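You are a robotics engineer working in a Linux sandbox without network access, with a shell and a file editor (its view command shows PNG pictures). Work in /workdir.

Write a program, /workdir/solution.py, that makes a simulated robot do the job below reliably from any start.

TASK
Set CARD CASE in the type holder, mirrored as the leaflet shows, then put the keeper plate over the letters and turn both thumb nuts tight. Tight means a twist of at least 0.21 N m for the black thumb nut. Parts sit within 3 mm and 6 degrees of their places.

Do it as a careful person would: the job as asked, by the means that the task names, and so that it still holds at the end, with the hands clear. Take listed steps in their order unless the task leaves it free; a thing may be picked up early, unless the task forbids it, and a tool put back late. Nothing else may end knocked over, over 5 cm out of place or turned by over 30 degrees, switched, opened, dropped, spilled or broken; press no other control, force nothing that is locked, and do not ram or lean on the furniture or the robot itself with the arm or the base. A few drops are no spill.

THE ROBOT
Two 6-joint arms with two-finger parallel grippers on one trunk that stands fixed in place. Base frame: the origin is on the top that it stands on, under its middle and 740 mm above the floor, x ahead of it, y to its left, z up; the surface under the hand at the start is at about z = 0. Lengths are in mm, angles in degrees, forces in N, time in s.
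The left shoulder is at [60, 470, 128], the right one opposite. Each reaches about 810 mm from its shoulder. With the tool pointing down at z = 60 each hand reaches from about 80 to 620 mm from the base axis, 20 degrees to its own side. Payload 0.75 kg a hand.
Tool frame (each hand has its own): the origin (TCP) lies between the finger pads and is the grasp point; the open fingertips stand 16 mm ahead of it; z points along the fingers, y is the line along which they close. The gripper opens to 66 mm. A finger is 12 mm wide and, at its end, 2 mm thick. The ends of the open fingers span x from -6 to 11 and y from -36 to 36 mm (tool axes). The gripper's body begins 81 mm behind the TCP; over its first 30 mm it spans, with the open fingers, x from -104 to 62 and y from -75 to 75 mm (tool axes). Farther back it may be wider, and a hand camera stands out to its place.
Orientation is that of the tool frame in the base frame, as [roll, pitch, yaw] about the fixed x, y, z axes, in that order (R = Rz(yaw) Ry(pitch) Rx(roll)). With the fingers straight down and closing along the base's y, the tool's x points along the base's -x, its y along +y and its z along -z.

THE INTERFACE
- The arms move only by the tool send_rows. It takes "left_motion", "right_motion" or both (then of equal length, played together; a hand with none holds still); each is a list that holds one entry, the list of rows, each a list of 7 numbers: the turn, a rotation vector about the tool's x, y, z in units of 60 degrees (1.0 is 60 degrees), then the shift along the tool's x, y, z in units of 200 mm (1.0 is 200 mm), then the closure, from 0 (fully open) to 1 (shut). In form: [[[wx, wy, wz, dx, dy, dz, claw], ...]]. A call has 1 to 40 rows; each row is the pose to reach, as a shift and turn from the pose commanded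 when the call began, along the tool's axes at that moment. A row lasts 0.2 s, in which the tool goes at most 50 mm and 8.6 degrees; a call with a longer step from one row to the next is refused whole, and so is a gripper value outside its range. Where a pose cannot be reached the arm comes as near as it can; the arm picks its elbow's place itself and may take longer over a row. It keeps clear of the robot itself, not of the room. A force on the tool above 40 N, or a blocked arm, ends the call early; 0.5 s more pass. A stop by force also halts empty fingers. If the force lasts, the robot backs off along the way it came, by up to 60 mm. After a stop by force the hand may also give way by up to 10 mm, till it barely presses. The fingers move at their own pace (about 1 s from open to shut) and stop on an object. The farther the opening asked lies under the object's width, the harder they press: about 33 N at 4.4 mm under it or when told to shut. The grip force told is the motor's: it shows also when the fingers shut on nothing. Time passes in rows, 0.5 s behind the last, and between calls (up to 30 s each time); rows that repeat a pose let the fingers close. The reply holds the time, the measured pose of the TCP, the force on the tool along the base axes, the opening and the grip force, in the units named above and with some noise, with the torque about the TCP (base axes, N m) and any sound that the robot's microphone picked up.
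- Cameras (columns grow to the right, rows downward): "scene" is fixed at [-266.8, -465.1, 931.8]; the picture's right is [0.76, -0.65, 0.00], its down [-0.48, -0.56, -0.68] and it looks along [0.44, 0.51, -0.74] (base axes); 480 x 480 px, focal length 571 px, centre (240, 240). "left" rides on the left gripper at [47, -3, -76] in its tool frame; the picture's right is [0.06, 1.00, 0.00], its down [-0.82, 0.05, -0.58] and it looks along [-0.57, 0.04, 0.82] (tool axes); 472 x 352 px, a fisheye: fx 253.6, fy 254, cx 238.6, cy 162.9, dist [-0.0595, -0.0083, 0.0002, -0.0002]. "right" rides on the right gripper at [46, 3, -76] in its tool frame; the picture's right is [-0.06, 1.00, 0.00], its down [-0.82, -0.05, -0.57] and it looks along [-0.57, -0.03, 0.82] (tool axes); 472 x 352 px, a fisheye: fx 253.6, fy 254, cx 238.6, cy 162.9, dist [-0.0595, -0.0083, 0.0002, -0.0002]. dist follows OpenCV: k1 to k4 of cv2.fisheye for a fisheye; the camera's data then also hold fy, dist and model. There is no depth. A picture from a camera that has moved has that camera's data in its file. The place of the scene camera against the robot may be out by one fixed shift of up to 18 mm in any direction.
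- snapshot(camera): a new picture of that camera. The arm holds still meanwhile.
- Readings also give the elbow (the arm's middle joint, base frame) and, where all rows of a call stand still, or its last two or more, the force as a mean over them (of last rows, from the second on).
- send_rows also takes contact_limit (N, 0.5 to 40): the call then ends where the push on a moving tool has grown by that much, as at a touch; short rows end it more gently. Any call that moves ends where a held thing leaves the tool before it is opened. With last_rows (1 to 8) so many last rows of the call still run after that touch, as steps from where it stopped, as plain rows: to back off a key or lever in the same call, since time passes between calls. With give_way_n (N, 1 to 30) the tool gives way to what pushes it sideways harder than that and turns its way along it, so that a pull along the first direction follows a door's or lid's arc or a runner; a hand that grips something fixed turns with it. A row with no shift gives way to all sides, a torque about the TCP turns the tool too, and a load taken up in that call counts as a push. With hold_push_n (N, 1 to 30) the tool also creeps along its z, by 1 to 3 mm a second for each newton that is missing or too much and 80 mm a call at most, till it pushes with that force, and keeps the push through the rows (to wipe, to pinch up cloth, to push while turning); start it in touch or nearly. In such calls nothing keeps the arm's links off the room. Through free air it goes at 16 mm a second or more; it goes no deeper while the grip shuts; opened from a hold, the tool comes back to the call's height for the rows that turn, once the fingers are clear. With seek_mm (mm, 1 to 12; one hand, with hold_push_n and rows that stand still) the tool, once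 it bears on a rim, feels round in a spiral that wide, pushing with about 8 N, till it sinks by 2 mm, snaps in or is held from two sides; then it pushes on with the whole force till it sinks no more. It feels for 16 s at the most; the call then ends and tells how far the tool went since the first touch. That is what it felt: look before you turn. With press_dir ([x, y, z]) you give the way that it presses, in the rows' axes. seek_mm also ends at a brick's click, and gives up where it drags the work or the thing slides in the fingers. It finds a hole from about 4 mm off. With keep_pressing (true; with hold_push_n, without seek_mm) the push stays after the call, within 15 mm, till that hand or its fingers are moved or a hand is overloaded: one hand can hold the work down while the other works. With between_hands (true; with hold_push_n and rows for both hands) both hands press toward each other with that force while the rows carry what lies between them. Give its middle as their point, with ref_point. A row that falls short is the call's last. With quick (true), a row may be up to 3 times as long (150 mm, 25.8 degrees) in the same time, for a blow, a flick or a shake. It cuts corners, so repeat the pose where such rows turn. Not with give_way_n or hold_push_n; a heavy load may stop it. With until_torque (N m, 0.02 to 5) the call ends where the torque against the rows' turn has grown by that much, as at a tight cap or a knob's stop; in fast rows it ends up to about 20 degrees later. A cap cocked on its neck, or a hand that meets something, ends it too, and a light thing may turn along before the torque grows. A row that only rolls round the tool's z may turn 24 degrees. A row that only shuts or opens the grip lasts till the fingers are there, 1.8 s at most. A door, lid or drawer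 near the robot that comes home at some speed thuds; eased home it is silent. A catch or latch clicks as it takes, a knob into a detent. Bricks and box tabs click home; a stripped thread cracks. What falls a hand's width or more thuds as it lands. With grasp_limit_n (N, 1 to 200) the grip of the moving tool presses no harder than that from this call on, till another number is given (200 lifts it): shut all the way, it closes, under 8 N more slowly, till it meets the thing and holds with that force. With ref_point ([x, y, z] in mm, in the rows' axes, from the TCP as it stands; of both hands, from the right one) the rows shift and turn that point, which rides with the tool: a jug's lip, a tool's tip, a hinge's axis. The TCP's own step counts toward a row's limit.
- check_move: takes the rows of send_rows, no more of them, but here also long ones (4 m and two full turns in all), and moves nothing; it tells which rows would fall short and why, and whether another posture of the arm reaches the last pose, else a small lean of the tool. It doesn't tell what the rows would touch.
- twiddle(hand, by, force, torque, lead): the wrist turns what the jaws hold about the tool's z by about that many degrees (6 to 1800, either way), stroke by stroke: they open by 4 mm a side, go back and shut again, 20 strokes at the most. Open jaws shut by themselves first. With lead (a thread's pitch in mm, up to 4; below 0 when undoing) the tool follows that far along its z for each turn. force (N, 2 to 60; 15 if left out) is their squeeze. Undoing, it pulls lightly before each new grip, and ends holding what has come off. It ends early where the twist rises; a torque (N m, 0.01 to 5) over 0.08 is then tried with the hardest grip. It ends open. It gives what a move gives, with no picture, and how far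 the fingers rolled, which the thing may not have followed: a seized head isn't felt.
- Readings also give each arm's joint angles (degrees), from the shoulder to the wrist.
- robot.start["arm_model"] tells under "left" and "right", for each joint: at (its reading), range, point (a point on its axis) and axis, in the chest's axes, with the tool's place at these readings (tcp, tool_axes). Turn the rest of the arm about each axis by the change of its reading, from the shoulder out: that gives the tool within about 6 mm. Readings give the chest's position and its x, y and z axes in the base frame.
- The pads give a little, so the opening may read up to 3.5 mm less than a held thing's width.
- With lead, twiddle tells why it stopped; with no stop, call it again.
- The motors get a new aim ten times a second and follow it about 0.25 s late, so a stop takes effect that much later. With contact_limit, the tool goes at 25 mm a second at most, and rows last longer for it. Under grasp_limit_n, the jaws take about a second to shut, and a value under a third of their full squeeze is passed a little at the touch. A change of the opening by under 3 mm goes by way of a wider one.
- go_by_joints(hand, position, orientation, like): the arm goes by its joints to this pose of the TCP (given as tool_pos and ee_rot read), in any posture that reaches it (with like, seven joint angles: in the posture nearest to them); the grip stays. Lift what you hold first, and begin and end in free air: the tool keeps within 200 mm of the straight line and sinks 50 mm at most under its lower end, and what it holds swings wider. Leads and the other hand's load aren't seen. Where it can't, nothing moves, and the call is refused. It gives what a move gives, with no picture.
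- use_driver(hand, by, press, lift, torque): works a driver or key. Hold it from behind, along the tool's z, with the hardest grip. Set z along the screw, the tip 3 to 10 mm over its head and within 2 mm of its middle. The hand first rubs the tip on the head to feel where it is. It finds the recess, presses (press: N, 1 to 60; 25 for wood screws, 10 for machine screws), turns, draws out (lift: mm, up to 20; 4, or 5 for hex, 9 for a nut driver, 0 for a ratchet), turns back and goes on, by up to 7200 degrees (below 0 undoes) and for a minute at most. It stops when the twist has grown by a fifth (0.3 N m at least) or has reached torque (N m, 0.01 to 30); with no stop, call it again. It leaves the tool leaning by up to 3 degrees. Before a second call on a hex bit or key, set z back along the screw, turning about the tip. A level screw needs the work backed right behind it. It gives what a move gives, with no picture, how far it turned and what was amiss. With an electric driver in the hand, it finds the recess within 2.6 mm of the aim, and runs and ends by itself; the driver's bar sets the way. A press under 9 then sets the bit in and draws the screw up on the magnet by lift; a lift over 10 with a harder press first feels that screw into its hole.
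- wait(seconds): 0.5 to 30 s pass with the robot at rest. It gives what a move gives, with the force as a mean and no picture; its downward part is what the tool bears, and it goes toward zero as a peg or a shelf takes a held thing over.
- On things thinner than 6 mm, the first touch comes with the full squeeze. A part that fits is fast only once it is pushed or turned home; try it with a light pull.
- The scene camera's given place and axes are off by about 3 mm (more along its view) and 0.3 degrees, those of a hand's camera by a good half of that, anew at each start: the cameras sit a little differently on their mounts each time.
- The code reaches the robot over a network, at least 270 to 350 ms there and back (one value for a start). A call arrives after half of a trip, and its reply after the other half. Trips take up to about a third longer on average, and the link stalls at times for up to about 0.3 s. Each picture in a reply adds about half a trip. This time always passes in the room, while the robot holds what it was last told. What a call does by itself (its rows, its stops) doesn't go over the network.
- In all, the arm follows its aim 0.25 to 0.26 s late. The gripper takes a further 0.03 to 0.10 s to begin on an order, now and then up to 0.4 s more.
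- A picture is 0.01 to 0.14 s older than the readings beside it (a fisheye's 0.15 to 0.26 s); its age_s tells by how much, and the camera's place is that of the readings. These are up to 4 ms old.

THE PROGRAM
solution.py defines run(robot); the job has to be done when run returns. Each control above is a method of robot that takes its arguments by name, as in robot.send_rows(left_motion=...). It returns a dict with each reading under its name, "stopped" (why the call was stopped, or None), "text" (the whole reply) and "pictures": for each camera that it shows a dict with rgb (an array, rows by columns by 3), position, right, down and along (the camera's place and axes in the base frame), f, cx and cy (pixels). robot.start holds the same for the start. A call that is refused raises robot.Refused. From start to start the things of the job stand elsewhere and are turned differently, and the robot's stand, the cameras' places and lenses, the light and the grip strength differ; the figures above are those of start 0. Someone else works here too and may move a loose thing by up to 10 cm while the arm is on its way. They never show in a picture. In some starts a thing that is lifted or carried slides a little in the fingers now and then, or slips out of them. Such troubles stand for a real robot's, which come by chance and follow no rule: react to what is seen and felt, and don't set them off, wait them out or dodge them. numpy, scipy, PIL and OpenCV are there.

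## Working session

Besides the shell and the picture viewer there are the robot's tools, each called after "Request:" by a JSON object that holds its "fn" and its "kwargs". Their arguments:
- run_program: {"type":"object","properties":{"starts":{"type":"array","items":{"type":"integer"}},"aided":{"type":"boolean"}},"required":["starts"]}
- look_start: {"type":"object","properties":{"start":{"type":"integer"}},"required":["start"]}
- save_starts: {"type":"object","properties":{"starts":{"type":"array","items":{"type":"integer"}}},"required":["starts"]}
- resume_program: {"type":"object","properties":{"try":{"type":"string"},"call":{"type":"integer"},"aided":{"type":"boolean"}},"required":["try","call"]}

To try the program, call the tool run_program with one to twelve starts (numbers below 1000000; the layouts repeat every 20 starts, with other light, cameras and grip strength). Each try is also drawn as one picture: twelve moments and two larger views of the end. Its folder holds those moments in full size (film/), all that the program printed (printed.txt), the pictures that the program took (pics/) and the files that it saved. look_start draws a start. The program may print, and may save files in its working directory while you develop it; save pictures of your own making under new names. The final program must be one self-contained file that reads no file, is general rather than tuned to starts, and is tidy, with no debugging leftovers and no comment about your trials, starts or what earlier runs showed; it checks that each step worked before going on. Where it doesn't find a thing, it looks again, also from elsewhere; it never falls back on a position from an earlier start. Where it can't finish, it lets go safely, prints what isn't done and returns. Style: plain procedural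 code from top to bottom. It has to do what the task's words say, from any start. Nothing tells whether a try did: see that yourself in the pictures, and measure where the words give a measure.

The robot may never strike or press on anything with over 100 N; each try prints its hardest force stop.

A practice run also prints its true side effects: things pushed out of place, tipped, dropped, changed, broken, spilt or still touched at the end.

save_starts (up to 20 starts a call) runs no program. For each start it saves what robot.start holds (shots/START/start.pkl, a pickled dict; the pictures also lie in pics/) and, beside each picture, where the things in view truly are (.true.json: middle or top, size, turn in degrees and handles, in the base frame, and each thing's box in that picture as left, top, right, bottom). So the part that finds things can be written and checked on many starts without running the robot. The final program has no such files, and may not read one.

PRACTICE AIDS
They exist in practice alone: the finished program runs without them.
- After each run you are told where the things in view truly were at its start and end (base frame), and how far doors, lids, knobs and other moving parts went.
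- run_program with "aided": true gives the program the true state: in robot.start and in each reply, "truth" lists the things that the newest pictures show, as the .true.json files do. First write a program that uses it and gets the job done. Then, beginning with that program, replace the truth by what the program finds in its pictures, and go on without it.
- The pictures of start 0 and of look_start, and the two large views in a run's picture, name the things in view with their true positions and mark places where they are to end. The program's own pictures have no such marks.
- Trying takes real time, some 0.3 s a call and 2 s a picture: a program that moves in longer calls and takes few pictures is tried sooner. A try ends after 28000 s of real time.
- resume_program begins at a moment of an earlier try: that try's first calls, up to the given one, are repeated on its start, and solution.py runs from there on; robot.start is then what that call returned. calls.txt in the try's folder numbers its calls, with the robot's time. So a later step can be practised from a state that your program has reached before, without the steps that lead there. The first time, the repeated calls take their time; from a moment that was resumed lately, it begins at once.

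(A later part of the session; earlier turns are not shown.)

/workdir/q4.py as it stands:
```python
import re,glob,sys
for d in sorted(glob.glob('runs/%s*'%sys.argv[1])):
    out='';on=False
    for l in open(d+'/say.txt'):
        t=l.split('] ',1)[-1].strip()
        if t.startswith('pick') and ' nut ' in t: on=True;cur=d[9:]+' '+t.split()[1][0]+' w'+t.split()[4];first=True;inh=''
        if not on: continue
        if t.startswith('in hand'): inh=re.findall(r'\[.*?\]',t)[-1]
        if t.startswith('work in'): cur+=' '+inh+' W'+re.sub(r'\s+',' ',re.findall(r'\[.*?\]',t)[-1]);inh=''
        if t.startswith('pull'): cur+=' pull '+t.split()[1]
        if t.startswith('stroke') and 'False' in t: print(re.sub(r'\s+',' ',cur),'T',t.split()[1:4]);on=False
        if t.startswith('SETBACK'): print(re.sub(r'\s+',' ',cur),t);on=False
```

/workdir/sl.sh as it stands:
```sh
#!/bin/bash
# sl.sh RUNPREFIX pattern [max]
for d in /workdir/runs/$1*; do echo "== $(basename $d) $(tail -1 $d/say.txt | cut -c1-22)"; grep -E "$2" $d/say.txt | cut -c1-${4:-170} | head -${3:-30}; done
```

```bash
cd /workdir && cp -r src src_v4 && ./sl.sh 020 "SETBACK|raise|held thing|limit|twists" 14 130 | head -150; python3 q4.py 020
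```

```text
== 020_start100 [669 p104 1289s] nut 0
[114 p39 214s] SETBACK lacks parts
[562 p98 1084s]   twists [0.12 0.2  0.26 0.36 0.41 0.34 0.29 0.18 0.29 0.3  0.43 0.48] 3.56
[665 p103 1283s]   twists [0.12 0.36 0.39 0.42 0.49] 0.09
== 020_start101 [657 p86 1256s] nut 1.
[540 p80 1042s]   twists [0.12 0.2  0.25 0.31 0.31 0.42 0.46] 1.31
[649 p85 1246s]   twists [0.12 0.29 0.3  0.37 0.45 0.45 0.48] 2.12
== 020_start102 [717 p104 1350s] nut 1
[205 p49 382s] SETBACK the letter is not where it was
[579 p98 1105s]   twists [0.12 0.2  0.28 0.41 0.43 0.37 0.33 0.31 0.19 0.31 0.29 0.31 0.39 0.12] 4.0
[598 p98 1128s]   twists [0.12 0.22 0.23 0.15 0.14 0.13 0.2  0.3  0.46] 0.34
[701 p103 1329s]   twists [0.12 0.27 0.26 0.2  0.23 0.2  0.12 0.23 0.34 0.36 0.39 0.36 0.27 0.25] 2.5
[712 p103 1343s]   twists [0.12 0.21 0.28 0.38 0.35 0.34 0.45 0.45] 1.87
== 020_start103 [759 p121 1456s] nut 1
[123 p42 223s] SETBACK the nut is out of reach
[265 p67 491s] SETBACK the letter is not where it was
[658 p115 1260s]   twists [0.12 0.35 0.37 0.47] 1.37
[751 p120 1445s]   twists [0.12 0.27 0.32 0.29 0.17 0.24 0.36 0.43 0.47] 0.63
== 020_start104 [710 p92 1336s] nut 1.
[579 p83 1090s]   twists [0.12 0.38 0.39 0.46] 2.31
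[703 p91 1327s]   twists [0.12 0.37 0.4  0.44 0.37 0.32 0.28 0.21 0.33 0.47] 0.56
== 020_start105 [898 p124 1670s] nut 0
[146 p41 268s] send_rows STOP stopped in row 8 (left hand): the held thing left the tool; the commanded pose is now the measured o
[146 p41 268s] SETBACK the left arm was stopped on its way
[199 p58 369s] send_rows STOP stopped in row 9 (left hand): the held thing left the tool; the commanded pose is now the measured o
[199 p58 369s] SETBACK the left arm was stopped on its way
[713 p118 1365s]   twists [0.12 0.13 0.14 0.13] 0.84
[742 p118 1405s]   twists [0.12 0.33 0.3  0.25 0.24 0.25 0.24 0.15 0.12 0.18 0.31 0.38 0.45] 0.32
[866 p123 1629s]   twists [0.12 0.26 0.25 0.19 0.16 0.16 0.17 0.14 0.28 0.36 0.34 0.34 0.31 0.35] 1.79
[890 p123 1658s]   twists [0.12 0.1  0.19 0.28 0.4  0.33 0.32 0.33 0.29 0.22 0.21 0.33 0.26 0.32] 5.62
== 020_start106 [627 p98 1229s] nut 0.
[222 p50 428s] send_rows STOP stopped in row 1 (left hand): the held thing left the tool; the commanded pose is now the measured o
[222 p50 428s] SETBACK the left arm was stopped on its way
[527 p92 1029s]   twists [0.12 0.23 0.27 0.39 0.37 0.28 0.28 0.41 0.45] 5.5
[622 p97 1222s]   twists [0.12 0.29 0.32 0.39 0.48] 0.14
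== 020_start107 [765 p103 1502s] nut 1
[464 p72 919s] SETBACK the plate does not go down
[639 p97 1263s]   twists [0.12 0.28 0.37 0.32 0.28 0.19 0.13 0.17 0.29 0.31 0.45 0.52] 1.51
[757 p102 1492s]   twists [0.12 0.31 0.38 0.41 0.42 0.48] 0.08
== 020_start108 [637 p84 1148s] nut 1.
[519 p78 933s]   twists [0.12 0.2  0.32 0.33 0.34 0.42 0.45 0.5 ] 2.28
[629 p83 1137s]   twists [0.12 0.31 0.37 0.39 0.5 ] 2.2
== 020_start109 [645 p81 1201s] nut 0.
[496 p75 935s]   twists [0.12 0.31 0.26 0.24 0.22 0.18 0.3  0.36 0.41 0.53] 3.57
[637 p80 1191s]   twists [0.12 0.2  0.33 0.33 0.33 0.34 0.46] 2.12
== 020_start110 [633 p79 1134s] nut 0.
[487 p73 899s]   twists [0.12 0.22 0.24 0.28 0.33 0.4  0.4  0.38 0.37 0.33 0.13 0.19 0.23 0.32] 4.69
[507 p73 922s]   twists [0.12 0.28 0.3  0.26 0.27 0.2  0.17 0.21 0.23 0.33 0.44 0.38 0.35 0.34] 2.46
[608 p78 1104s]   twists [0.12 0.24 0.22 0.17 0.17 0.11 0.2  0.38 0.34 0.42 0.42 0.38 0.33 0.41] 2.06
[628 p78 1127s]   twists [0.12 0.2  0.28 0.4  0.38 0.34 0.37 0.22 0.28 0.24 0.28 0.14 0.07 0.2 ] 3.08
== 020_start111 [776 p87 1362s] nut 0.
[610 p81 1100s]   twists [0.12 0.24 0.31 0.32 0.3  0.26 0.18 0.05 0.22 0.27 0.36 0.47] 0.49
[747 p86 1327s]   twists [0.12 0.32 0.34 0.3  0.28 0.26 0.28 0.19 0.16 0.16 0.18 0.33 0.36 0.4 ] 0.28
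[771 p86 1355s]   twists [0.12 0.24 0.16 0.16 0.21 0.3  0.39 0.34 0.35 0.3  0.26 0.26 0.32 0.23] 4.59
start100 l w26.6 [ 1.85 0.1 20.16] W[-0.93 -0.06 7.26] pull 0.19 T ['-150.0', '150.0', '2167.5']
start100 l w26.2 [ 0.76 0.08 19.65] W[ 0.3 -0.34 8.39] pull -0.02 T ['-150.0', '150.0', '2178.13']
start101 l w26.6 [ 1.99 -0.05 21.54] W[0.97 0.16 6.68] pull 0.37 T ['-150.0', '150.0', '2181.08']
start101 r w26.3 [ 1.19 -0.08 19.95] W[ 1.27 0.48 11.06] W[-0.46 -0.06 6.95] pull 0.4 T ['-150.0', '150.0', '2174.69']
start102 l w26.6 [ 0.3 -0.01 20.92] W[-0.07 -0.11 7.53] pull 0.89 T ['-150.0', '150.0', '2173.44']
start102 r w26.6 [-0.61 0.11 21.97] W[0.24 0.18 7.4 ] pull 1.12 T ['-150.0', '150.0', '2205.35']
start103 l w26.1 [-0.05 0.04 18.86] W[ 1.71 -0.92 11.89] W[0.22 0.13 7.52] pull 1.01 T ['-150.0', '150.0', '2174.03']
start103 r w26.7 [ 0.9 -0.16 21.75] W[-0.34 0.21 7.95] pull -0.01 T ['-150.0', '150.0', '2189.95']
start104 l w26.4 [ 2.02 -0.07 18.99] W[-0.45 -1.16 10.94] W[0.76 0.12 6.86] pull 0.19 T ['-150.0', '150.0', '2177.24']
start104 r w26.8 [ 0.23 -0.07 21.6 ] W[-0.33 0.4 7.05] pull 0.2 T ['-150.0', '150.0', '2194.66']
start105 l w26.9 [ 0.03 0.14 21.12] W[0.35 0.38 7.07] pull 0.43 T ['-150.0', '150.0', '2189.94']
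start105 r w26.9 [-0.5 0.06 21.86] W[ 0.14 2.68 11.78] W[-0.99 2.37 11.56] W[0.07 0.24 7.12] pull 0.38 T ['-150.0', '150.0', '2164.49']
start106 l w26.4 [ 0.49 0. 21.11] W[0.15 0.22 7.93] pull 1.07 T ['-150.0', '150.0', '2159.36']
start106 l w26.2 [ 2.25 -0.11 19.55] W[-0.74 0.4 8. ] pull 0.16 T ['-150.0', '150.0', '2169.46']
start107 l w26.3 [ 2.82 0.11 20.35] W[-0.31 0.39 7.29] pull 0.7 T ['-150.0', '150.0', '2189.42']
start107 r w26.6 [ 2.39 -0.15 20.62] W[ 0.76 1.62 12.09] W[ 0.92 1.41 12.17] W[ 1.32 2.13 12.3 ] W[ 1.7 0.61 12.1 ] W[-0.04 -0.28 7.78] pull 0.36 T ['-150.0', '150.0', '2186.13']
start108 l w26.9 [ 2.62 -0.06 19.61] W[0.61 0.37 7.3 ] pull 0.69 T ['-150.0', '150.0', '2183.29']
start108 r w26.5 [ 3.04 0.05 20.25] W[ 0.12 -0.24 7.3 ] pull 0.2 T ['-150.0', '150.0', '2175.97']
start109 l w26.9 [ 1.38 -0.02 20.04] W[ 0.58 -1.95 11.02] W[0.47 0.03 6.86] pull 0.41 T ['-150.0', '150.0', '2194.42']
start109 r w26.9 [-0.73 -0.04 21.95] W[-0.34 2.34 10.89] W[ 0.87 2.04 10.97] W[ 0.46 2.14 10.98] W[ 2.26 0.54 11.08] W[ 1.55 -0.96 10.89] W[-1.33 -1.77 10.81] W[-0.34 0.11 6.71] pull 0.1 T ['-150.0', '150.0', '2183.64']
start110 l w26.9 [ 0.28 0.15 20.52] W[ 1.75 -0.94 10.67] W[0.19 1.19 6.59] pull 1.06 T ['-150.0', '150.0', '2181.32']
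start110 l w26.9 [ 1.24 -0.01 21.18] W[ 1.51 -0.96 11.55] W[ 1.62 -1.06 11.59] W[0.28 0.56 7.45] pull 1.14 T ['-150.0', '150.0', '2167.43']
start111 l w26.3 [ 0.55 0.08 21.09] W[ 0.21 -0.07 7.44] pull 0.11 T ['-150.0', '30.0', '2165.35']
start111 r w26.3 [ 0.25 -0.15 20.57] W[0.58 0.11 7.34] pull 0.48 T ['-30.0', '150.0', '2177.67']
```

```bash
cd /workdir && cat final.py && cat build.sh && wc -l src/*.py && cat sl.sh
```

```text
import glob
out=[l for f in sorted(glob.glob('/workdir/src/[a-h]_*.py')) for l in open(f) if not l.strip().startswith('say(') and not l.rstrip().endswith('# dbg')]
open('/workdir/solution.py','w').write(''.join(out).rstrip()+'\n')
#!/bin/bash
cd /workdir; cat src/[a-h]_*.py > core.py; if [ -n "$1" ]; then cat core.py src/dbg.py $(for t in "$@"; do echo src/$t.py; done) > solution.py; else cp core.py solution.py; fi; python3 -c "import solution"
  232 src/a_head.py
  215 src/b_move.py
  174 src/c_see.py
  142 src/d_cal.py
   41 src/dbg.py
  287 src/e_things.py
  255 src/f_handle.py
    7 src/full.py
  308 src/g_job.py
  101 src/h_run.py
    3 src/res.py
   12 src/t1.py
   19 src/t2.py
   65 src/t3.py
   12 src/t4.py
   18 src/t5.py
   24 src/t6.py
 1915 total
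#!/bin/bash
# sl.sh RUNPREFIX pattern [max]
for d in /workdir/runs/$1*; do echo "== $(basename $d) $(tail -1 $d/say.txt | cut -c1-22)"; grep -E "$2" $d/say.txt | cut -c1-${4:-170} | head -${3:-30}; done
```

```bash
cd /workdir && cat src/a_head.py src/b_move.py
```

```text
"""Sets CARD CASE in the type holder, lays the keeper plate on and tightens both thumb nuts.

Lengths are in mm and angles in degrees. A pose is a 4 x 4 matrix. The origin of each thing lies
in the middle of its underside. The joint readings are offset against the true arm, so each arm is
first calibrated on the holder; "read" poses are those that the robot tells, all others are true.
"""
from itertools import cycle, islice, product

import cv2
import numpy as np
from numpy.linalg import inv, norm
from scipy import ndimage
from scipy.optimize import least_squares
from scipy.spatial.transform import Rotation

# The arm.
SHOULDER = np.array([60.0, 470.0, 0.0])
ELBOW_SET, UPPER_ARM, FOREARM, HAND = 59.55, 300.0, 300.0, 199.7
JOINT_LOW = np.array([-150, -75, 26, -85, 14, -163])
JOINT_HIGH = np.array([150, 66, 168, 85, 121, 163])
SAG = np.array([0.0, -0.5, -0.3, 0.0, -0.2, 0.0])
FRICTION = np.array([0.25, 0.6, 0.35, 0.22, 0.22, 0.22])
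WIDEST = 66.0
FINGERTIP = np.array([3.6, 0.0, 16.3])
FINGER = np.linspace([(-1.3, 0, 16.3), (-1.3, 2, 16.3), (8.6, 0, 16.3), (8.6, 2, 16.3)],
                     [(-15, 4, -22), (-15, 19.6, -22), (12, 4, -22), (17.5, 19.6, -22)], 7).reshape(-1, 3)
HULL = np.array([(x, y, z) for x, ys, zs in ((-104, (-35, -12, 12, 35), (-85, -110, -135)),
                                             (-80, (-35, -12, 12, 35), (-85,)),
                                             (-45, (-75, 0, 75), (-81, -112)),
                                             (10, (-75, 75), (-81, -112)),
                                             (62, (-22, 0, 22), (-72, -92, -112)),
                                             (-45, (-35, 35), (-160, -200)),
                                             (45, (-35, 35), (-160, -200)))
                 for y in ys for z in zs], float)
LOOKOUTS = [[(70, 170), (85, 330), (62, 360), (42, 280), (15, 170)],
            [(66, 215), (80, 345), (52, 350), (30, 290), (0, 230)],
            [(50, 170), (88, 290), (70, 360), (45, 345), (18, 280)]]

# The holder: x across its slots and away from the robot, y along them.
HOLDER_HALF, HOLDER_TOP, TAB_HALF, TAB_TOP = (34.1, 78.0), 18.0, (12.0, 100.0), 8.0
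SLOT_X, SLOT_HALF_LENGTH, SLOT_HALF_WIDTH, SLOT_FLOOR = (14.85, -15.15), (32.9, 30.6), 10.1, 6.0
STUD_Y, STUD_TOP = 60.0, 38.0
WORDS = ("CARD", "CASE")

# The letter blocks: x along the row, y toward the head of the (mirrored) letter.
FOOT_HALF, FOOT_TOP, BODY_HALF, BODY_TOP, FACE_TOP = 9.5, 12.0, 7.5, 25.0, 26.5
WIDTH = {"C": 15.6, "A": 17.3, "R": 14.9, "D": 16.4, "S": 13.6, "E": 13.2, "N": 17.1, "P": 13.7}
GLYPH = {
    "C": [[(-6.7, 5.2), (-3.6, 6.4), (-1.0, 6.5), (4.2, 4.7), (6.6, 0), (4.2, -4.7), (-1.0, -6.5),
           (-3.6, -6.4), (-6.7, -5.2), (-6.7, -2.4), (-2.2, -4.2), (1.6, -3.0), (3.3, 0), (1.6, 3.0),
           (-2.2, 4.2), (-6.7, 2.4)]],
    "A": [[(-1.1, 6.5), (1.1, 6.5), (7.5, -6.5), (4.2, -6.5), (2.5, -2.9), (-2.5, -2.9), (-4.2, -6.5),
           (-7.5, -6.5)], [(0, 2.4), (1.4, -0.6), (-1.4, -0.6)]],
    "R": [[(6.3, 6.5), (6.3, -6.5), (3.1, -6.5), (3.1, -1.1), (1.1, -1.9), (-2.3, -6.5), (-6.3, -6.5),
           (-1.3, -0.4), (-2.6, 0.8), (-3.2, 2.5), (-1.8, 5.5), (1.6, 6.5)],
          [(3.1, 4.0), (3.1, 1.1), (0.7, 1.4), (0.1, 2.6), (0.8, 3.7)]],
    "D": [[(7.1, 6.5), (7.1, -6.5), (0.5, -6.5), (-4.7, -4.5), (-7.1, 0), (-4.7, 4.5), (0.5, 6.5)],
          [(3.9, 4.0), (3.9, -4.0), (0.9, -4.0), (-2.4, -2.7), (-3.7, 0), (-2.4, 2.7), (0.9, 4.0)]],
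    "S": [[(-5.1, 5.4), (-1.9, 6.5), (0.9, 6.5), (4.2, 5.4), (5.6, 2.9), (4.5, 1.4), (-1.9, -2.9),
           (-1.2, -3.9), (0.9, -4.1), (5.4, -2.1), (5.4, -5.4), (2.4, -6.5), (-0.8, -6.5), (-4.2, -5.4),
           (-5.6, -3.0), (-4.5, -1.3), (2.0, 3.2), (1.2, 4.0), (-1.1, 4.1), (-5.1, 2.2)]],
    "E": [[(5.2, 6.5), (5.2, -6.5), (-5.2, -6.5), (-5.2, -4.0), (2.0, -4.0), (2.0, -1.2), (-3.8, -1.2),
           (-3.8, 1.3), (2.0, 1.3), (2.0, 4.0), (-5.2, 4.0), (-5.2, 6.5)]],
    "N": [[(-7.4, 6.5), (-4.1, 6.5), (-4.1, -2.3), (4.4, 6.5), (7.4, 6.5), (7.4, -6.5), (4.1, -6.5),
           (4.1, 2.3), (-4.4, -6.5), (-7.4, -6.5)]],
    "P": [[(5.5, 6.5), (5.5, -6.5), (2.2, -6.5), (2.2, -1.0), (0, -1.0), (-4.0, 0.3), (-5.6, 2.8),
           (-4.0, 5.3), (0, 6.5)], [(2.2, 4.1), (2.2, 1.5), (-1.0, 1.7), (-2.1, 2.8), (-1.0, 3.9)]],
}

# The keeper plate (axes as the holder's) and the thumb nuts.
PLATE_HALF, PLATE_THICK, REST_HALF, REST_TOP = (28.0, 76.0), 8.0, (20.0, 47.0), 14.0
NUT_RADIUS, COLLAR_RADIUS, NUT_WAIST, NUT_TOP, PITCH = 13.8, 8.0, 6.0, 15.0, 1.25
THREAD_LENGTH = 7.5
TIGHT, WRIST_FRICTION = 0.21, 0.12  # N m

# The leaflet: x from its front foot toward its back.
LEAFLET_HALF_WIDTH, LEAFLET_DEPTH, LEAFLET_TOP, LEAFLET_LEAN = 210.0, 195.0, 265.0, 0.5


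class Setback(Exception):
    """A step did not work out."""


# ---------------------------------------------------------------------------------------------
# Geometry

def shift(x=0.0, y=0.0, z=0.0):
    pose = np.eye(4)
    pose[:3, 3] = x, y, z
    return pose


def turn(axis, angle):
    i, j = {"x": (1, 2), "y": (2, 0), "z": (0, 1)}[axis]
    pose = np.eye(4)
    pose[i, i] = pose[j, j] = np.cos(np.radians(angle))
    pose[j, i] = np.sin(np.radians(angle))
    pose[i, j] = -pose[j, i]
    return pose


def from_six(six):
    pose = shift(*six[:3])
    pose[:3, :3] = cv2.Rodrigues(np.radians(six[3:6]))[0]
    return pose


def to_six(pose):
    return np.r_[pose[:3, 3], Rotation.from_matrix(pose[:3, :3]).as_rotvec(degrees=True)]


def apply(pose, points):
    return np.asarray(points, float) @ pose[:3, :3].T + pose[:3, 3]


def heading(vector):
    return np.degrees(np.arctan2(vector[1], vector[0]))


def wrap(angle):
    return (angle + 180) % 360 - 180


def apart(a, b):
    """Level distance between two poses."""
    return norm(a[:2, 3] - b[:2, 3])


def angle_between(a, b):
    return np.degrees(np.arccos(np.clip((np.sum(a[:3, :3] * b[:3, :3]) - 1) / 2, -1, 1)))


def lean(pose):
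    """How far a thing is from upright."""
    return np.degrees(np.arccos(np.clip(pose[2, 2], -1, 1)))


def above(pose, height):
    return shift(z=height) @ pose


def level(pose, z):
    return shift(pose[0, 3], pose[1, 3], z) @ turn("z", heading(pose[:, 0]))


def downward(yaw, tilt=0.0):
    """Fingers down, the camera on the side of yaw. A tilt over 0 raises the camera."""
    return turn("z", yaw) @ turn("x", 180) @ turn("y", tilt)


def box(half_x, half_y, x=0.0):
    return [(x - half_x, half_y), (x + half_x, half_y), (x + half_x, -half_y), (x - half_x, -half_y)]


def ring(radius, y=0.0):
    return [(radius * np.sin(a), y + radius * np.cos(a)) for a in np.arange(32) * np.pi / 16]


def make_thing(sort, pose, kind=None, width=15.4):
    """A thing with its convex parts. "sure" tells that it is known to lie at its pose."""
    half = WIDTH.get(kind, width) / 2
    prisms = {
        "letter": [(box(half, FOOT_HALF), 0, FOOT_TOP), (box(half, BODY_HALF), FOOT_TOP, BODY_TOP),
                   (box(half - 2.5, BODY_HALF - 2), BODY_TOP, FACE_TOP)],
        "nut": [(ring(COLLAR_RADIUS), 0, NUT_WAIST), (ring(NUT_RADIUS), NUT_WAIST, NUT_TOP)],
        "plate": [(box(*PLATE_HALF), 0, PLATE_THICK)],
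        "rest": [(box(*REST_HALF), 0, REST_TOP)],
        "holder": [(box(*HOLDER_HALF), 0, HOLDER_TOP), (box(*TAB_HALF), 0, TAB_TOP),
                   (ring(4, STUD_Y), 0, STUD_TOP), (ring(4, -STUD_Y), 0, STUD_TOP)]}[sort]
    parts = [np.array([(x, y, z) for x, y in polygon for z in heights]) for polygon, *heights in prisms]
    return {"sort": sort, "kind": kind, "pose": pose, "width": 2 * half, "parts": parts,
            "middle": prisms[-1][2] / 2, "sure": False}


def gap(things, points):
    """How far each of the points is from the nearest of the things."""
    gaps = [np.full(np.shape(points)[:-1], np.inf)]
    for thing in things:
        local = apply(inv(thing["pose"]), points)
        gaps += [norm(local - np.clip(local, part.min(axis=0), part.max(axis=0)), axis=-1)
                 for part in thing["parts"]]
    return np.min(gaps, axis=0)


def standing(world, but=None):
    """All that stands on the table and in the holder."""
    skipped = [but] + [arm["load"]["thing"] for arm in world["arms"] if arm["load"]]
    things = world["fixed"] + world["loose"] + [seat for seat in world["seats"] if seat["sure"]]
    return [thing for thing in things if not any(thing is other for other in skipped)]


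def links(arm, q):
    """Poses of the elbow and of the tool."""
    elbow = shift(*arm["shoulder"]) @ turn("z", q[0]) @ turn("y", q[1]) @ shift(ELBOW_SET, 0, UPPER_ARM)
    wrist = elbow @ turn("y", q[2]) @ shift(z=FOREARM)
    return elbow, wrist @ turn("z", q[3]) @ turn("y", q[4]) @ turn("z", q[5]) @ shift(z=HAND)


def forward(arm, q):
    return links(arm, q)[1]


def joints(arm, pose):
    wrist = pose[:3, 3] - HAND * pose[:3, 2] - arm["shoulder"]
    upper, skew = np.hypot(UPPER_ARM, ELBOW_SET), heading((UPPER_ARM, ELBOW_SET))
    bend = np.arccos(np.clip((wrist @ wrist - upper ** 2 - FOREARM ** 2) / (2 * upper * FOREARM), -1, 1))
    lift = heading((wrist[2], norm(wrist[:2])))
    lift -= heading((upper + FOREARM * np.cos(bend), FOREARM * np.sin(bend)))
    rest = (turn("z", heading(wrist)) @ turn("y", lift + np.degrees(bend))).T @ pose
    return np.array([heading(wrist), lift - skew, np.degrees(bend) + skew, heading(rest[:, 2]),
                     heading((rest[2, 2], norm(rest[:2, 2]))), heading((-rest[2, 0], rest[2, 1]))])


def inward(arm, pose):
    """The direction from a place to the arm's shoulder."""
    return heading(arm["shoulder"] - pose[:3, 3])


def by_nearness(world, pose):
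    return sorted(world["arms"], key=lambda arm: norm(arm["shoulder"] - pose[:3, 3]))


def read_pose(reply, name):
    pose = shift(*reply[name + "_tool_pos"])
    pose[:3, :3] = Rotation.from_euler("xyz", reply[name + "_ee_rot"], degrees=True).as_matrix()
    return pose


def tool(arm):
    return forward(arm, arm["read"] + arm["offsets"])


# ---------------------------------------------------------------------------------------------
# Moving

def make_arm(robot, name, side):
    pose = read_pose(robot.start, name)
    mount = inv(pose) @ told_camera(robot.start["pictures"][name])
    arm = {"robot": robot, "name": name, "side": side, "offsets": np.zeros(6), "opening": WIDEST,
           "load": None, "parked": True, "lookouts": cycle(LOOKOUTS),
           "shoulder": SHOULDER * (1, side, 1) + np.round(robot.start["chest position"]),
           "told_mount": mount, "finger_mount": mount, "mount": mount,
           "lead": np.c_[SAG, FRICTION], "lead_doubt": np.tile(np.diag([0.1, 0.02]), (6, 1, 1))}
    note(arm, robot.start)
    arm["aim"] = arm["read"] + SAG
    return arm


def note(arm, reply):
    arm["reply"] = reply
    arm["read"] = joints(arm, read_pose(reply, arm["name"]))
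    arm["width"] = reply[arm["name"] + "_gripper_width"]


def rows_for(arm, aims):
    back, rows, last = inv(forward(arm, arm["aim"])), [], np.zeros(3)
    for aim in aims:
        six = to_six(back @ forward(arm, aim))
        other_way = six[3:] * (1 - 360 / max(norm(six[3:]), 1e-9))
        last = min((six[3:], other_way), key=lambda spin: norm(spin - last))
        rows.append(np.r_[last / 60, six[:3] / 200, 1 - arm["opening"] / WIDEST].tolist())
    return {arm["name"] + "_motion": [rows]}


def send(arm, aims, **options):
    """One call of rows, given as joint aims. Returns whether it ran to its end."""
    reply = arm["robot"].send_rows(**rows_for(arm, aims), **options)
    note(arm, reply)
    cut_short = reply["stopped"] or any("out of reach" in key for key in reply)
    arm["aim"] = arm["read"] if cut_short else aims[-1]
    return not cut_short


def learn_lead(arm, way, travel):
    """Kalman step for each joint's sag and friction, from where it came to rest."""
    for j in range(6):
        doubt = arm["lead_doubt"][j]
        doubt += np.diag([0.02 + 0.002 * travel, 0.01 + 0.0003 * travel]) ** 2
        if way[j]:
            slope = np.array([1.0, way[j]])
            gain = doubt @ slope / (slope @ doubt @ slope + 0.01)
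            arm["lead"][j] += gain * np.clip(arm["aim"][j] - arm["read"][j] - slope @ arm["lead"][j], -1, 1)
            arm["lead"][j, 1] = np.clip(arm["lead"][j, 1], 0.05, 2 * FRICTION[j])
            doubt -= np.outer(gain, slope @ doubt)


def follow(arm, path, opening=None, free=True, **options):
    """Takes the tool through the poses, aiming each joint ahead by its sag and friction.

    free tells that nothing is touched on the way. Returns whether the move ran to its end.
    """
    if opening is not None:
        arm["opening"] = min(opening, WIDEST)
    begin, at, way, aims = tool(arm), arm["read"], np.zeros(6), [arm["aim"]]
    for pose in path:
        goal = joints(arm, pose) - arm["offsets"]
        moves = (abs(goal - at) > 0.1) | ((goal - at) * way > 0)
        way, at = np.where(moves, np.sign(goal - at), way), np.where(moves, goal, at)
        aim = np.clip(at + arm["lead"][:, 0] + way * arm["lead"][:, 1], JOINT_LOW - 3.5, JOINT_HIGH + 3.5)
        last, new = forward(arm, aims[-1]), forward(arm, aim)
        parts = 1 + int(max(norm(new[:3, 3] - last[:3, 3]) / 45, angle_between(last, new) / 8))
        aims += list(np.linspace(aims[-1], aim, parts + 1)[1:])
    aims, before = aims[1:] + aims[-1:], arm["read"]
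    while aims:
        first = forward(arm, arm["aim"])
        fits = [angle_between(first, forward(arm, q)) < 165 for q in aims[:40]] + [False]
        part, aims = aims[:fits.index(False)], aims[fits.index(False):]
        if not send(arm, part, **options):
            return False
    if free:
        learn_lead(arm, way * (abs(arm["read"] - before) > 0.05), norm(tool(arm)[:3, 3] - begin[:3, 3]))
    return True


def line(arm, a, b, pace=30.0):
    """Poses on the straight way from a to b, eased at both ends; pace is in mm a row."""
    qa, qb = joints(arm, a), joints(arm, b)
    swing = max(abs(qb - qa).max(), angle_between(a, b))
    count = 1 + int(1.25 * max(norm(b[:3, 3] - a[:3, 3]) / pace, swing / 7))
    path = []
    for t in np.arange(1, count + 1) / count:
        t = 0.5 * t + 0.5 * t * t * (3 - 2 * t)
        path.append(forward(arm, qa + t * (qb - qa)))
        path[-1][:3, 3] = a[:3, 3] + t * (b[:3, 3] - a[:3, 3])
    return path


def lines(arm, poses, pace=30.0):
    return [pose for a, b in zip(poses, poses[1:]) for pose in line(arm, a, b, pace)]


def glide(arm, *poses, pace=10.0, **options):
    if not follow(arm, lines(arm, [tool(arm), *poses], pace), **options):
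        raise Setback(f"the {arm['name']} arm was stopped on its way")


def settle(arm, pose, within=1.0):
    for _ in range(4):
        if norm(tool(arm)[:3, 3] - pose[:3, 3]) < within and angle_between(tool(arm), pose) < 0.6:
            break
        glide(arm, pose)


def set_fingers(arm, opening, **options):
    rows = 3 + int(abs(opening - arm["width"]) / 10)
    follow(arm, [tool(arm)] * rows, opening, free=False, **options)


def reachable(arm, pose):
    q = joints(arm, pose) - arm["offsets"]
    return bool(np.all(q > JOINT_LOW) and np.all(q < JOINT_HIGH))


def off_table(pose):
    return apply(pose, HULL)[:, 2].min() > 15


def room(world, arm, pose):
    """How far hand and forearm stay from the leaflet, the wall behind it, the mast and the arm's foot.

    Far below 0 where the pose is out of reach or the hand's body comes near what is on the table.
    """
    hull = apply(pose, HULL)
    if not reachable(arm, pose) or not off_table(pose):
        return -100.0
    if hull[:, 2].min() < 65 and gap(standing(world), hull).min() < 14:
        return -100.0
    hand = np.vstack([hull, apply(pose, [(0, 38, 16), (0, -38, 16)])])
    forearm = np.linspace(links(arm, joints(arm, pose))[0][:3, 3], apply(pose, (0, 0, -HAND)), 6)
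    points = np.vstack([hand, forearm])
    radius = np.r_[np.zeros(len(hand)), np.full(6, 45.0)]
    x, y, z = apply(inv(world["leaflet"]), points).T
    leaflet = np.max([(LEAFLET_LEAN * z - x) * 0.9, x - LEAFLET_DEPTH, abs(y) - LEAFLET_HALF_WIDTH,
                      z - LEAFLET_TOP], axis=0)
    wall = world["leaflet"][0, 3] + LEAFLET_DEPTH - points[:, 0]
    mast = norm(points[:, :2], axis=1) - 22
    foot = np.maximum(norm(hand[:, :2] - arm["shoulder"][:2], axis=1) - 55, hand[:, 2] - 170)
    return min(np.min([leaflet, wall, mast] - radius), foot.min())


def route(world, arm, goal):
    """A clear way through the air: straight if that can be, else by way of points in between."""
    start = tool(arm)
    need = min(30.0, room(world, arm, start) - 3, room(world, arm, goal) - 3)
    ways, dice = [[start, goal]], np.random.default_rng(0)
    for k in range(160):
        between = []
        for t in ((0.5,), (0.0, 1.0))[k % 2]:
            spot = start[:3, 3] + t * (goal[:3, 3] - start[:3, 3])
            spot = shift(*spot + np.r_[dice.normal(0, 30 + k / 2, 2), dice.uniform(0, 40 + k)])
            roll = (1 - t) * joints(arm, start)[5] + t * joints(arm, goal)[5]
            between.append(spot @ downward(inward(arm, spot) - roll * dice.uniform(0.5, 1)))
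        ways.append([start, *between, goal])
    ways.sort(key=lambda way: sum(norm(a[:3, 3] - b[:3, 3]) + 30 for a, b in zip(way, way[1:])))
    for way in ways:
        if all(room(world, arm, pose) >= need for pose in way[1:-1]):
            path = lines(arm, way)
            if all(room(world, arm, pose) >= need for pose in path):
                return path
    return None


def allowed(arm, path):
    """Whether the robot, which keeps clear of itself, would go this way."""
    aims = [joints(arm, pose) - arm["offsets"] + arm["lead"][:, 0] for pose in path]
    try:
        return not any("fall short" in key for key in arm["robot"].check_move(**rows_for(arm, aims)))
    except arm["robot"].Refused:
        return False


def around(pose, by):
    return [shift(x, y, -by) @ pose for x, y in box(by, by)]


def travel(world, arm, goal, then=(), opening=None):
    """Goes to the goal if it, and the poses to be taken next, are clear. Returns whether it did."""
    if min(room(world, arm, pose) for pose in (goal, *then)) < 10:
        return False
    for other in world["arms"]:
        if other is not arm and not other["parked"]:
            park(world, other)
    path = route(world, arm, goal)
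    if opening is not None:
        arm["opening"] = opening
    margins = [near for pose in then for near in around(pose, 5)]
    if path is None or not allowed(arm, path[::-1 - len(path) // 25][::-1] + margins):
        return False
    arm["parked"] = False
    if not follow(arm, path):
        raise Setback(f"the {arm['name']} arm was stopped on its way")
    return True


def aloft(arm, bearing=-15.0, radius=200.0):
    """A pose above everything on the table; without a bearing, the one where the arm waits."""
    return (shift(*arm["shoulder"][:2], LEAFLET_TOP + 50) @ turn("z", -arm["side"] * bearing)
            @ shift(radius) @ downward(180, 10))


def park(world, arm):
    path = route(world, arm, aloft(arm))
    if path is None or not follow(arm, path):
        raise Setback(f"the {arm['name']} arm can't get out of the way")
    arm["parked"] = True
```

```bash
cd /workdir && cat src/c_see.py src/d_cal.py
```

```text
# ---------------------------------------------------------------------------------------------
# Seeing

def told_camera(picture):
    pose = shift(*picture["position"])
    pose[:3, :3] = Rotation.from_matrix(np.c_[picture["right"], picture["down"], picture["along"]]).as_matrix()
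    return pose


def camera(view):
    arm = view["arm"]
    return forward(arm, view["read"] + arm["offsets"]) @ arm["mount"]


def project(view, points):
    """Pixels of points that are given in the camera's axes."""
    off_axis = norm(points[..., :2], axis=-1) + 1e-9
    angle = np.minimum(np.arctan2(off_axis, points[..., 2]), 1.6)
    scale = angle * np.polyval([*view["dist"][::-1], 1], angle ** 2) / off_axis
    return points[..., :2] * scale[..., None] * (view["f"], view["fy"]) + (view["cx"], view["cy"])


def sample(layer, pixels):
    return cv2.remap(layer.astype(np.float32), pixels.astype(np.float32), None, cv2.INTER_LINEAR)


def clear_part(view):
    """Mask of what is neither finger nor the rim of the lens."""
    height, width = view["rgb"].shape[:2]
    mask = cv2.circle(np.zeros((height, width), np.uint8), (int(view["cx"]), int(view["cy"])), 222, 1, -1)
    for side in (1, -1):
        corners = np.array([(-36, 9.6, -80), (-19.4, 5, -34), (-1.3, 0, 16.3), (8.6, 0, 16.3),
                            (8.6, 2, 16.3), (17.5, 19.6, -22)])
        corners = (corners + (0, view["width"] / 2, 0)) * (1, side, 1)
        pixels = project(view, apply(inv(view["arm"]["mount"]), corners))
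        edge = width * (side > 0)
        outline = np.vstack([pixels, (edge, pixels[-1, 1] - 15), (edge, height)]).astype(np.int32)
        cv2.fillPoly(mask, [outline], 0)
        cv2.polylines(mask, [outline], True, 0, 5)
    mask[-12:] = 0
    return mask > 0


def classify(view):
    """Adds masks for the materials; colours are judged against the green of the table."""
    soft = cv2.GaussianBlur(view["rgb"].astype(np.float32), (0, 0), 0.7) + 4
    red, blue = np.log(soft[..., 0] / soft[..., 1]), np.log(soft[..., 2] / soft[..., 1])
    clear = clear_part(view)
    green = clear & (red + blue < -0.2) & (red < -0.08) & (red > -0.8) & (abs(blue + 0.25) < 0.35)
    if green.sum() < 200:
        green = clear
    red, blue = red - np.median(red[green]), blue - np.median(blue[green])
    light = soft.max(axis=-1) / np.median(soft[..., 1][green])
    r, g, b = cv2.split(view["rgb"].astype(np.float32) * 100 / np.median(soft[..., 1][green]))
    view.update(clear=clear, light=(r + g + b) / 3, bluish=b - r, vivid=np.maximum(2 * g - r - b, b - r))
    colour = cv2.GaussianBlur(view["vivid"], (0, 0), 1) / max(1.0, np.median(view["vivid"][green]))
    view["dull"] = np.clip(1.6 - 4 * colour, -1, 1)
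    view["table"] = clear & (abs(red) < 0.12) & (abs(blue) < 0.1)
    view["brass"] = clear & (red > 0.18) & (red - blue > 0.42) & (light > 0.18)
    view["blue"] = clear & (blue > 0.45) & (blue - red > 0.55) & (light > 0.25)
    plain = clear & (red + blue > 0.26) & ~view["brass"] & ~view["blue"]
    view["grey"], view["black"] = plain & (light > 0.7), plain & (light < 0.8)
    return view


def look(arm):
    view = dict(arm["robot"].snapshot(camera=arm["name"])["pictures"][arm["name"]])
    view.update(arm=arm, width=arm["width"], read=arm["read"])
    return classify(view)


def plan_view(view, layer, plane, half, step):
    """The layer as it lies on the xy plane of a pose: columns along x, rows along y."""
    ticks = np.arange(-round(half / step), round(half / step) + 1) * step
    x, y = np.meshgrid(ticks, ticks)
    return sample(layer, project(view, apply(inv(camera(view)) @ plane, np.dstack([x, y, 0 * x]))))


def stencil(polygons, half, step):
    """A picture of filled polygons, laid out as in plan_view."""
    size = 2 * np.round(np.array(half) / step).astype(int) + 1
    fine = np.zeros(size[::-1] * 8, np.uint8)
    cv2.fillPoly(fine, [np.round(np.array(p) * 8 / step + size * 4 - 0.5).astype(np.int32) for p in polygons], 1)
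    return cv2.resize(fine.astype(np.float32), tuple(size.tolist()), interpolation=cv2.INTER_AREA)


def match(plan, step, pattern, angles, method=cv2.TM_CCORR):
    """Score and pose (in the plan's axes) of the best fit of a pattern."""
    best, middle = (-np.inf, None), (len(plan) - 1) / 2
    for angle in angles:
        turned = cv2.warpAffine(plan, cv2.getRotationMatrix2D((middle, middle), float(angle), 1), plan.shape)
        _, score, _, corner = cv2.minMaxLoc(cv2.matchTemplate(turned, pattern, method))
        if score > best[0]:
            spot = (np.array(corner) + (np.array(pattern.shape[::-1]) - 1) / 2 - middle) * step
            best = score, turn("z", angle) @ shift(*spot)
    return best


def silhouette(view, seen, parts):
    """Mask of the convex parts, given their pose in the camera's axes."""
    mask = np.zeros(view["rgb"].shape[:2], np.uint8)
    for part in parts:
        corners = np.round(16 * project(view, apply(seen, part))).astype(np.int32)
        cv2.fillConvexPoly(mask, cv2.convexHull(corners), 1, shift=4)
    return mask


def without(view, things):
    """The view with the given things blanked out."""
    back = inv(camera(view))
    known = sum(silhouette(view, back @ thing["pose"], thing["parts"]) for thing in things
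                if thing["sort"] not in ("holder", "plate") and (back @ thing["pose"])[2, 3] > 0)
    rest = cv2.dilate(np.uint8(known + 0 * view["clear"]), np.ones((3, 3), np.uint8)) == 0
    return {**view, **{name: view[name] & rest for name in ("clear", "table", "brass", "grey", "black")}}


def outline(polygons, z, spacing):
    """Edge points (place, outward direction) of a level shape; later polygons are its holes."""
    edges = []
    for k, polygon in enumerate(polygons):
        corners = np.array(polygon, float)
        sense = np.sign(cv2.contourArea(corners.astype(np.float32), oriented=True)) * (1 if k else -1)
        for a, b in zip(corners, np.roll(corners, -1, axis=0)):
            along = (b - a) / norm(b - a)
            outward = sense * np.array([-along[1], along[0]])
            count = max(1, round(norm(b - a) / spacing))
            edges += [(*a + (b - a) * (i + 0.5) / count, z, *along, 0, *outward, 0) for i in range(count)]
    return np.array(edges)


def find_edges(view, seen, edges, layer, inside, reach):
    """For each edge point: the nearby pixel where the layer falls off outward, its normal, and if found."""
    pixels = project(view, apply(seen, edges[:, :3]))
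    along = project(view, apply(seen, edges[:, :3] + 0.1 * edges[:, 3:6])) - pixels
    outward = project(view, apply(seen, edges[:, :3] + 0.1 * edges[:, 6:])) - pixels
    normals = along[:, ::-1] * (1, -1) / norm(along, axis=1)[:, None]
    normals *= np.sign(np.sum(normals * outward, axis=1))[:, None]
    steps = np.arange(-round(2 * reach) - 4, round(2 * reach) + 5) / 2
    probes = pixels[:, None] + steps[:, None] * normals[:, None]
    fall = -2 * ndimage.gaussian_filter1d(sample(layer, probes), 1.3, axis=1, order=1)
    peaks = (fall > np.roll(fall, 1, 1)) & (fall >= np.roll(fall, -1, 1)) & (abs(steps) <= reach)
    if inside is not None:
        peaks &= sample(inside, probes - 2 * normals[:, None]) > 0.5
        peaks &= sample(view["clear"], probes + normals[:, None]) > 0.5
    scores = np.where(peaks, fall * np.exp(-0.5 * (steps / reach) ** 2), 0)
    each, best = np.arange(len(edges)), np.clip(scores.argmax(axis=1), 1, len(steps) - 2)
    before, peak, after = fall[each, best - 1], fall[each, best], fall[each, best + 1]
    found = steps[best] + 0.25 * (after - before) / np.maximum(2 * peak - before - after, 1e-6)
    return pixels + found[:, None] * normals, normals, scores[each, best] > 3


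def fit_edges(view, seen, parts, doubt, reaches):
    """Refines a pose in the camera's axes. parts are (edges, layer, inside mask).

    Returns the pose, its covariance and the share of the edge points that lie on an edge.
    """
    six, doubt = np.zeros(6), np.array(doubt, float)
    points = np.vstack([part[0] for part in parts])[:, :3]
    for reach in reaches:
        finds = [find_edges(view, seen @ from_six(six), *part, reach) for part in parts]
        pixels, normals, found = (np.concatenate(column) for column in zip(*finds))
        nudged = [project(view, apply(seen @ from_six(six + nudge), points))
                  for nudge in np.vstack([np.zeros(6), np.diag(doubt) / 1000])]
        misses = np.sum((np.array(nudged) - pixels) * normals, axis=2)[:, found]
        miss, slope, step = misses[0], 1000 * (misses[1:] - misses[0]), np.zeros(6)
        for _ in range(6):
            weight = 1 / (1 + ((miss + step @ slope) / (reach / 5)) ** 2) / (reach / 3) ** 2
            grip = (slope * weight) @ slope.T + np.eye(6)
            step = -np.linalg.solve(grip, (slope * weight) @ miss + six / doubt)
        six = six + step * doubt
    share = np.sum(abs(miss + step @ slope) < 0.8) / len(points)
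    return seen @ from_six(six), inv(grip) * np.outer(doubt, doubt), share


# ---------------------------------------------------------------------------------------------
# Getting to know the arms and the table

def fit_fingers(view):
    """Finds how the camera truly sits on the hand, from the edges of the fingers."""
    arm, edges = view["arm"], []
    for a, b, into, count in (((-1.29, -0.07, 16.3), (-19.39, 4.96, -34), (1, 1, 0), 20),
                              ((-1.29, -0.07, 16.3), (8.59, -0.07, 16.3), (0, 1, 0), 5),
                              ((8.59, 1.84, 16.3), (16.54, 19.59, -24), (-1, 0, -0.3), 20)):
        for point in np.linspace(a, b, count + 2)[1:-1] + (0, view["width"] / 2, 0):
            edge = np.r_[point, np.subtract(b, a) / 50, into]
            edges += [edge, edge * np.tile((1, -1, 1), 3)]
    seen, _, share = fit_edges(view, inv(arm["told_mount"]), [(np.array(edges), view["light"], None)],
                               (3, 3, 3, 0.01, 0.01, 0.01), (14, 10, 6, 4, 3, 2))
    return share, inv(seen)


def survey(arm):
    """Pictures of the arm's half of the table, from above everything on it; each time from elsewhere."""
    views = []
    for bearing, radius in next(arm["lookouts"]):
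        glide(arm, aloft(arm, bearing, radius), pace=30, opening=WIDEST)
        views.append(look(arm))
    glide(arm, aloft(arm), pace=30)
    return views


def fit_mount(arm, views):
    fits = sorted((fit_fingers(view) for view in views if view["arm"] is arm), key=lambda fit: -fit[0])[:3]
    arm["mount"] = arm["finger_mount"] = fits[0][1]
    arm["mount"][:3, 3] = np.median([mount[:3, 3] for _, mount in fits], axis=0)


HOLDER_EDGES = outline([box(*HOLDER_HALF)] + [box(SLOT_HALF_WIDTH, half, x)
                                               for half, x in zip(SLOT_HALF_LENGTH, SLOT_X)], HOLDER_TOP, 2.5)


def fit_holder(view, guess, search):
    """Looks for the holder within search mm of the guess; notes it in the view if it is found."""
    guesses, doubt = [guess], (2, 2, 2, 1, 1, 1)
    if search:
        plan = plan_view(view, 1.0 * view["grey"] - view["table"], guess @ shift(z=HOLDER_TOP), search + 100, 2.0)
        pattern = 2 * stencil([box(*HOLDER_HALF)], (54, 98), 2.0) - 1
        rough = guess @ match(plan, 2.0, pattern, range(-14, 15, 2))[1]
        guesses, doubt = [guess] + [rough @ shift(y=y) for y in (-12, -6, 0, 6, 12)], (10, 10, 10, 4, 4, 4)
    parts = [(HOLDER_EDGES, view["light"], view["grey"])]
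    seen, spread, share = max((fit_edges(view, inv(camera(view)) @ pose, parts, doubt, (7, 5, 4, 3, 2, 2))
                               for pose in guesses), key=lambda fit: fit[2])
    view["share"] = share  # dbg
    if share > (0.55 if search else 0.18):
        sight = np.r_[inv(seen)[:3, 3], 0, 0, 0]
        slack = np.diag([0.002 * norm(sight)] * 3 + [0.2, 0.4, 0.12]) ** 2
        slack += np.outer(sight, sight) * (norm(sight) / 50000) ** 2
        view["holder"] = seen, inv(np.linalg.cholesky(spread + slack))
    return "holder" in view


def calibrate(world):
    """Joint offsets, camera mounts and the holder's place that agree best with all its sightings."""
    doubt = np.array([1.5, 0.7, 0.7, 4, 4, 4, 0.3, 0.3, 0.3, 0.2, 0.2, 0.2])

    def misfit(numbers):
        world["holder"] = shift(*numbers[:2]) @ turn("z", numbers[2])
        for arm, own in zip(world["arms"], numbers[3:].reshape(2, 12) * doubt):
            arm["offsets"], arm["mount"] = own[:6], from_six(own[6:]) @ arm["finger_mount"]
        errors = [view["holder"][1] @ to_six(inv(camera(view) @ view["holder"][0]) @ world["holder"])
                  for view in world["sightings"]]
        return np.concatenate([error / (1 + error @ error / 30) ** 0.25 for error in errors] + [numbers[3:]])

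    world["numbers"] = least_squares(misfit, world["numbers"], method="lm", max_nfev=300).x
    misfit(world["numbers"])
    world["fixed"] = [make_thing("holder", world["holder"])]


def find_holder(world, views):
    middle = shift(250, 0, 0)
    found = [view for view in views if fit_holder(view, middle, 250)]
    places = [camera(view) @ view["holder"][0] for view in found]
    if not found:
        raise Setback("the type holder is not to be seen")
    place = min(places, key=lambda a: sum(min(apart(a, b), 100) for b in places))
    world["sightings"] = [view for view, other in zip(found, places) if apart(place, other) < 110]
    world["numbers"] = np.r_[place[:2, 3], heading(place[:, 0]), np.zeros(24)]
    calibrate(world)


def aimed_at(arm, spot, yaw, tilt, distance, above=8.0):
    """The tool pose whose camera has the spot that far off and so many degrees above its middle."""
    pose = downward(yaw, tilt)
    return shift(*spot - apply(pose @ arm["mount"] @ turn("x", above), (0, 0, distance))) @ pose


def study_holder(world, arm):
    seen, top = 0, apply(world["holder"], (0, 0, HOLDER_TOP))
    for swing, tilt, distance in ((0, 0, 230), (0, -15, 180), (50, 10, 180), (90, 15, 190), (0, 20, 170),
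                                  (-50, 10, 180), (-90, 15, 190)):
        yaw = inward(arm, world["holder"]) + swing
        poses = [aimed_at(arm, top, yaw, tilt - less, distance + less) for less in (0, 12, 24, 32)]
        if any(travel(world, arm, pose) for pose in poses):
            view = look(arm)
            if fit_holder(view, world["holder"], 50):
                world["sightings"].append(view)
                calibrate(world)
                seen += 1
    if seen < 2:
        raise Setback(f"the {arm['name']} hand can't make out the type holder")


TABLE, TABLE_HALF, TABLE_STEP = shift(300, 0, 0), 600, 2.0


def mosaic(views, name, z):
    """For each place on the table: in what share of the pictures that show it a material lies there."""
    plane = TABLE @ shift(z=z)
    layers = sum(plan_view(view, np.dstack([view[name], view["clear"]]), plane, TABLE_HALF, TABLE_STEP)
                 for view in views)
    return layers[..., 0] / np.maximum(layers[..., 1], 0.5)


def find_leaflet(views):
    bare = mosaic(views, "table", 0) > 0.1
    plan = np.where(bare, -1, mosaic(views, "grey", 0))[::2, ::2].astype(np.float32)
    pattern = 2 * stencil([box(30, LEAFLET_HALF_WIDTH, 30)], (50, LEAFLET_HALF_WIDTH + 30), 2 * TABLE_STEP) - 1
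    return TABLE @ match(plan, 2 * TABLE_STEP, pattern, range(-24, 25, 2))[1]


def get_ready(world):
    """Calibrates both arms and finds holder and leaflet. Returns the pictures of the table."""
    right = world["arms"][1]
    glide(right, aloft(right, 45, 200), aloft(right), pace=30)
    views = []
    for arm in world["arms"]:
        views += survey(arm)
        fit_mount(arm, views)
    find_holder(world, [classify(view) for view in views])
    for arm in world["arms"]:
        world["leaflet"] = find_leaflet(views)
        study_holder(world, arm)
    world["leaflet"] = find_leaflet(views)
    return views
```

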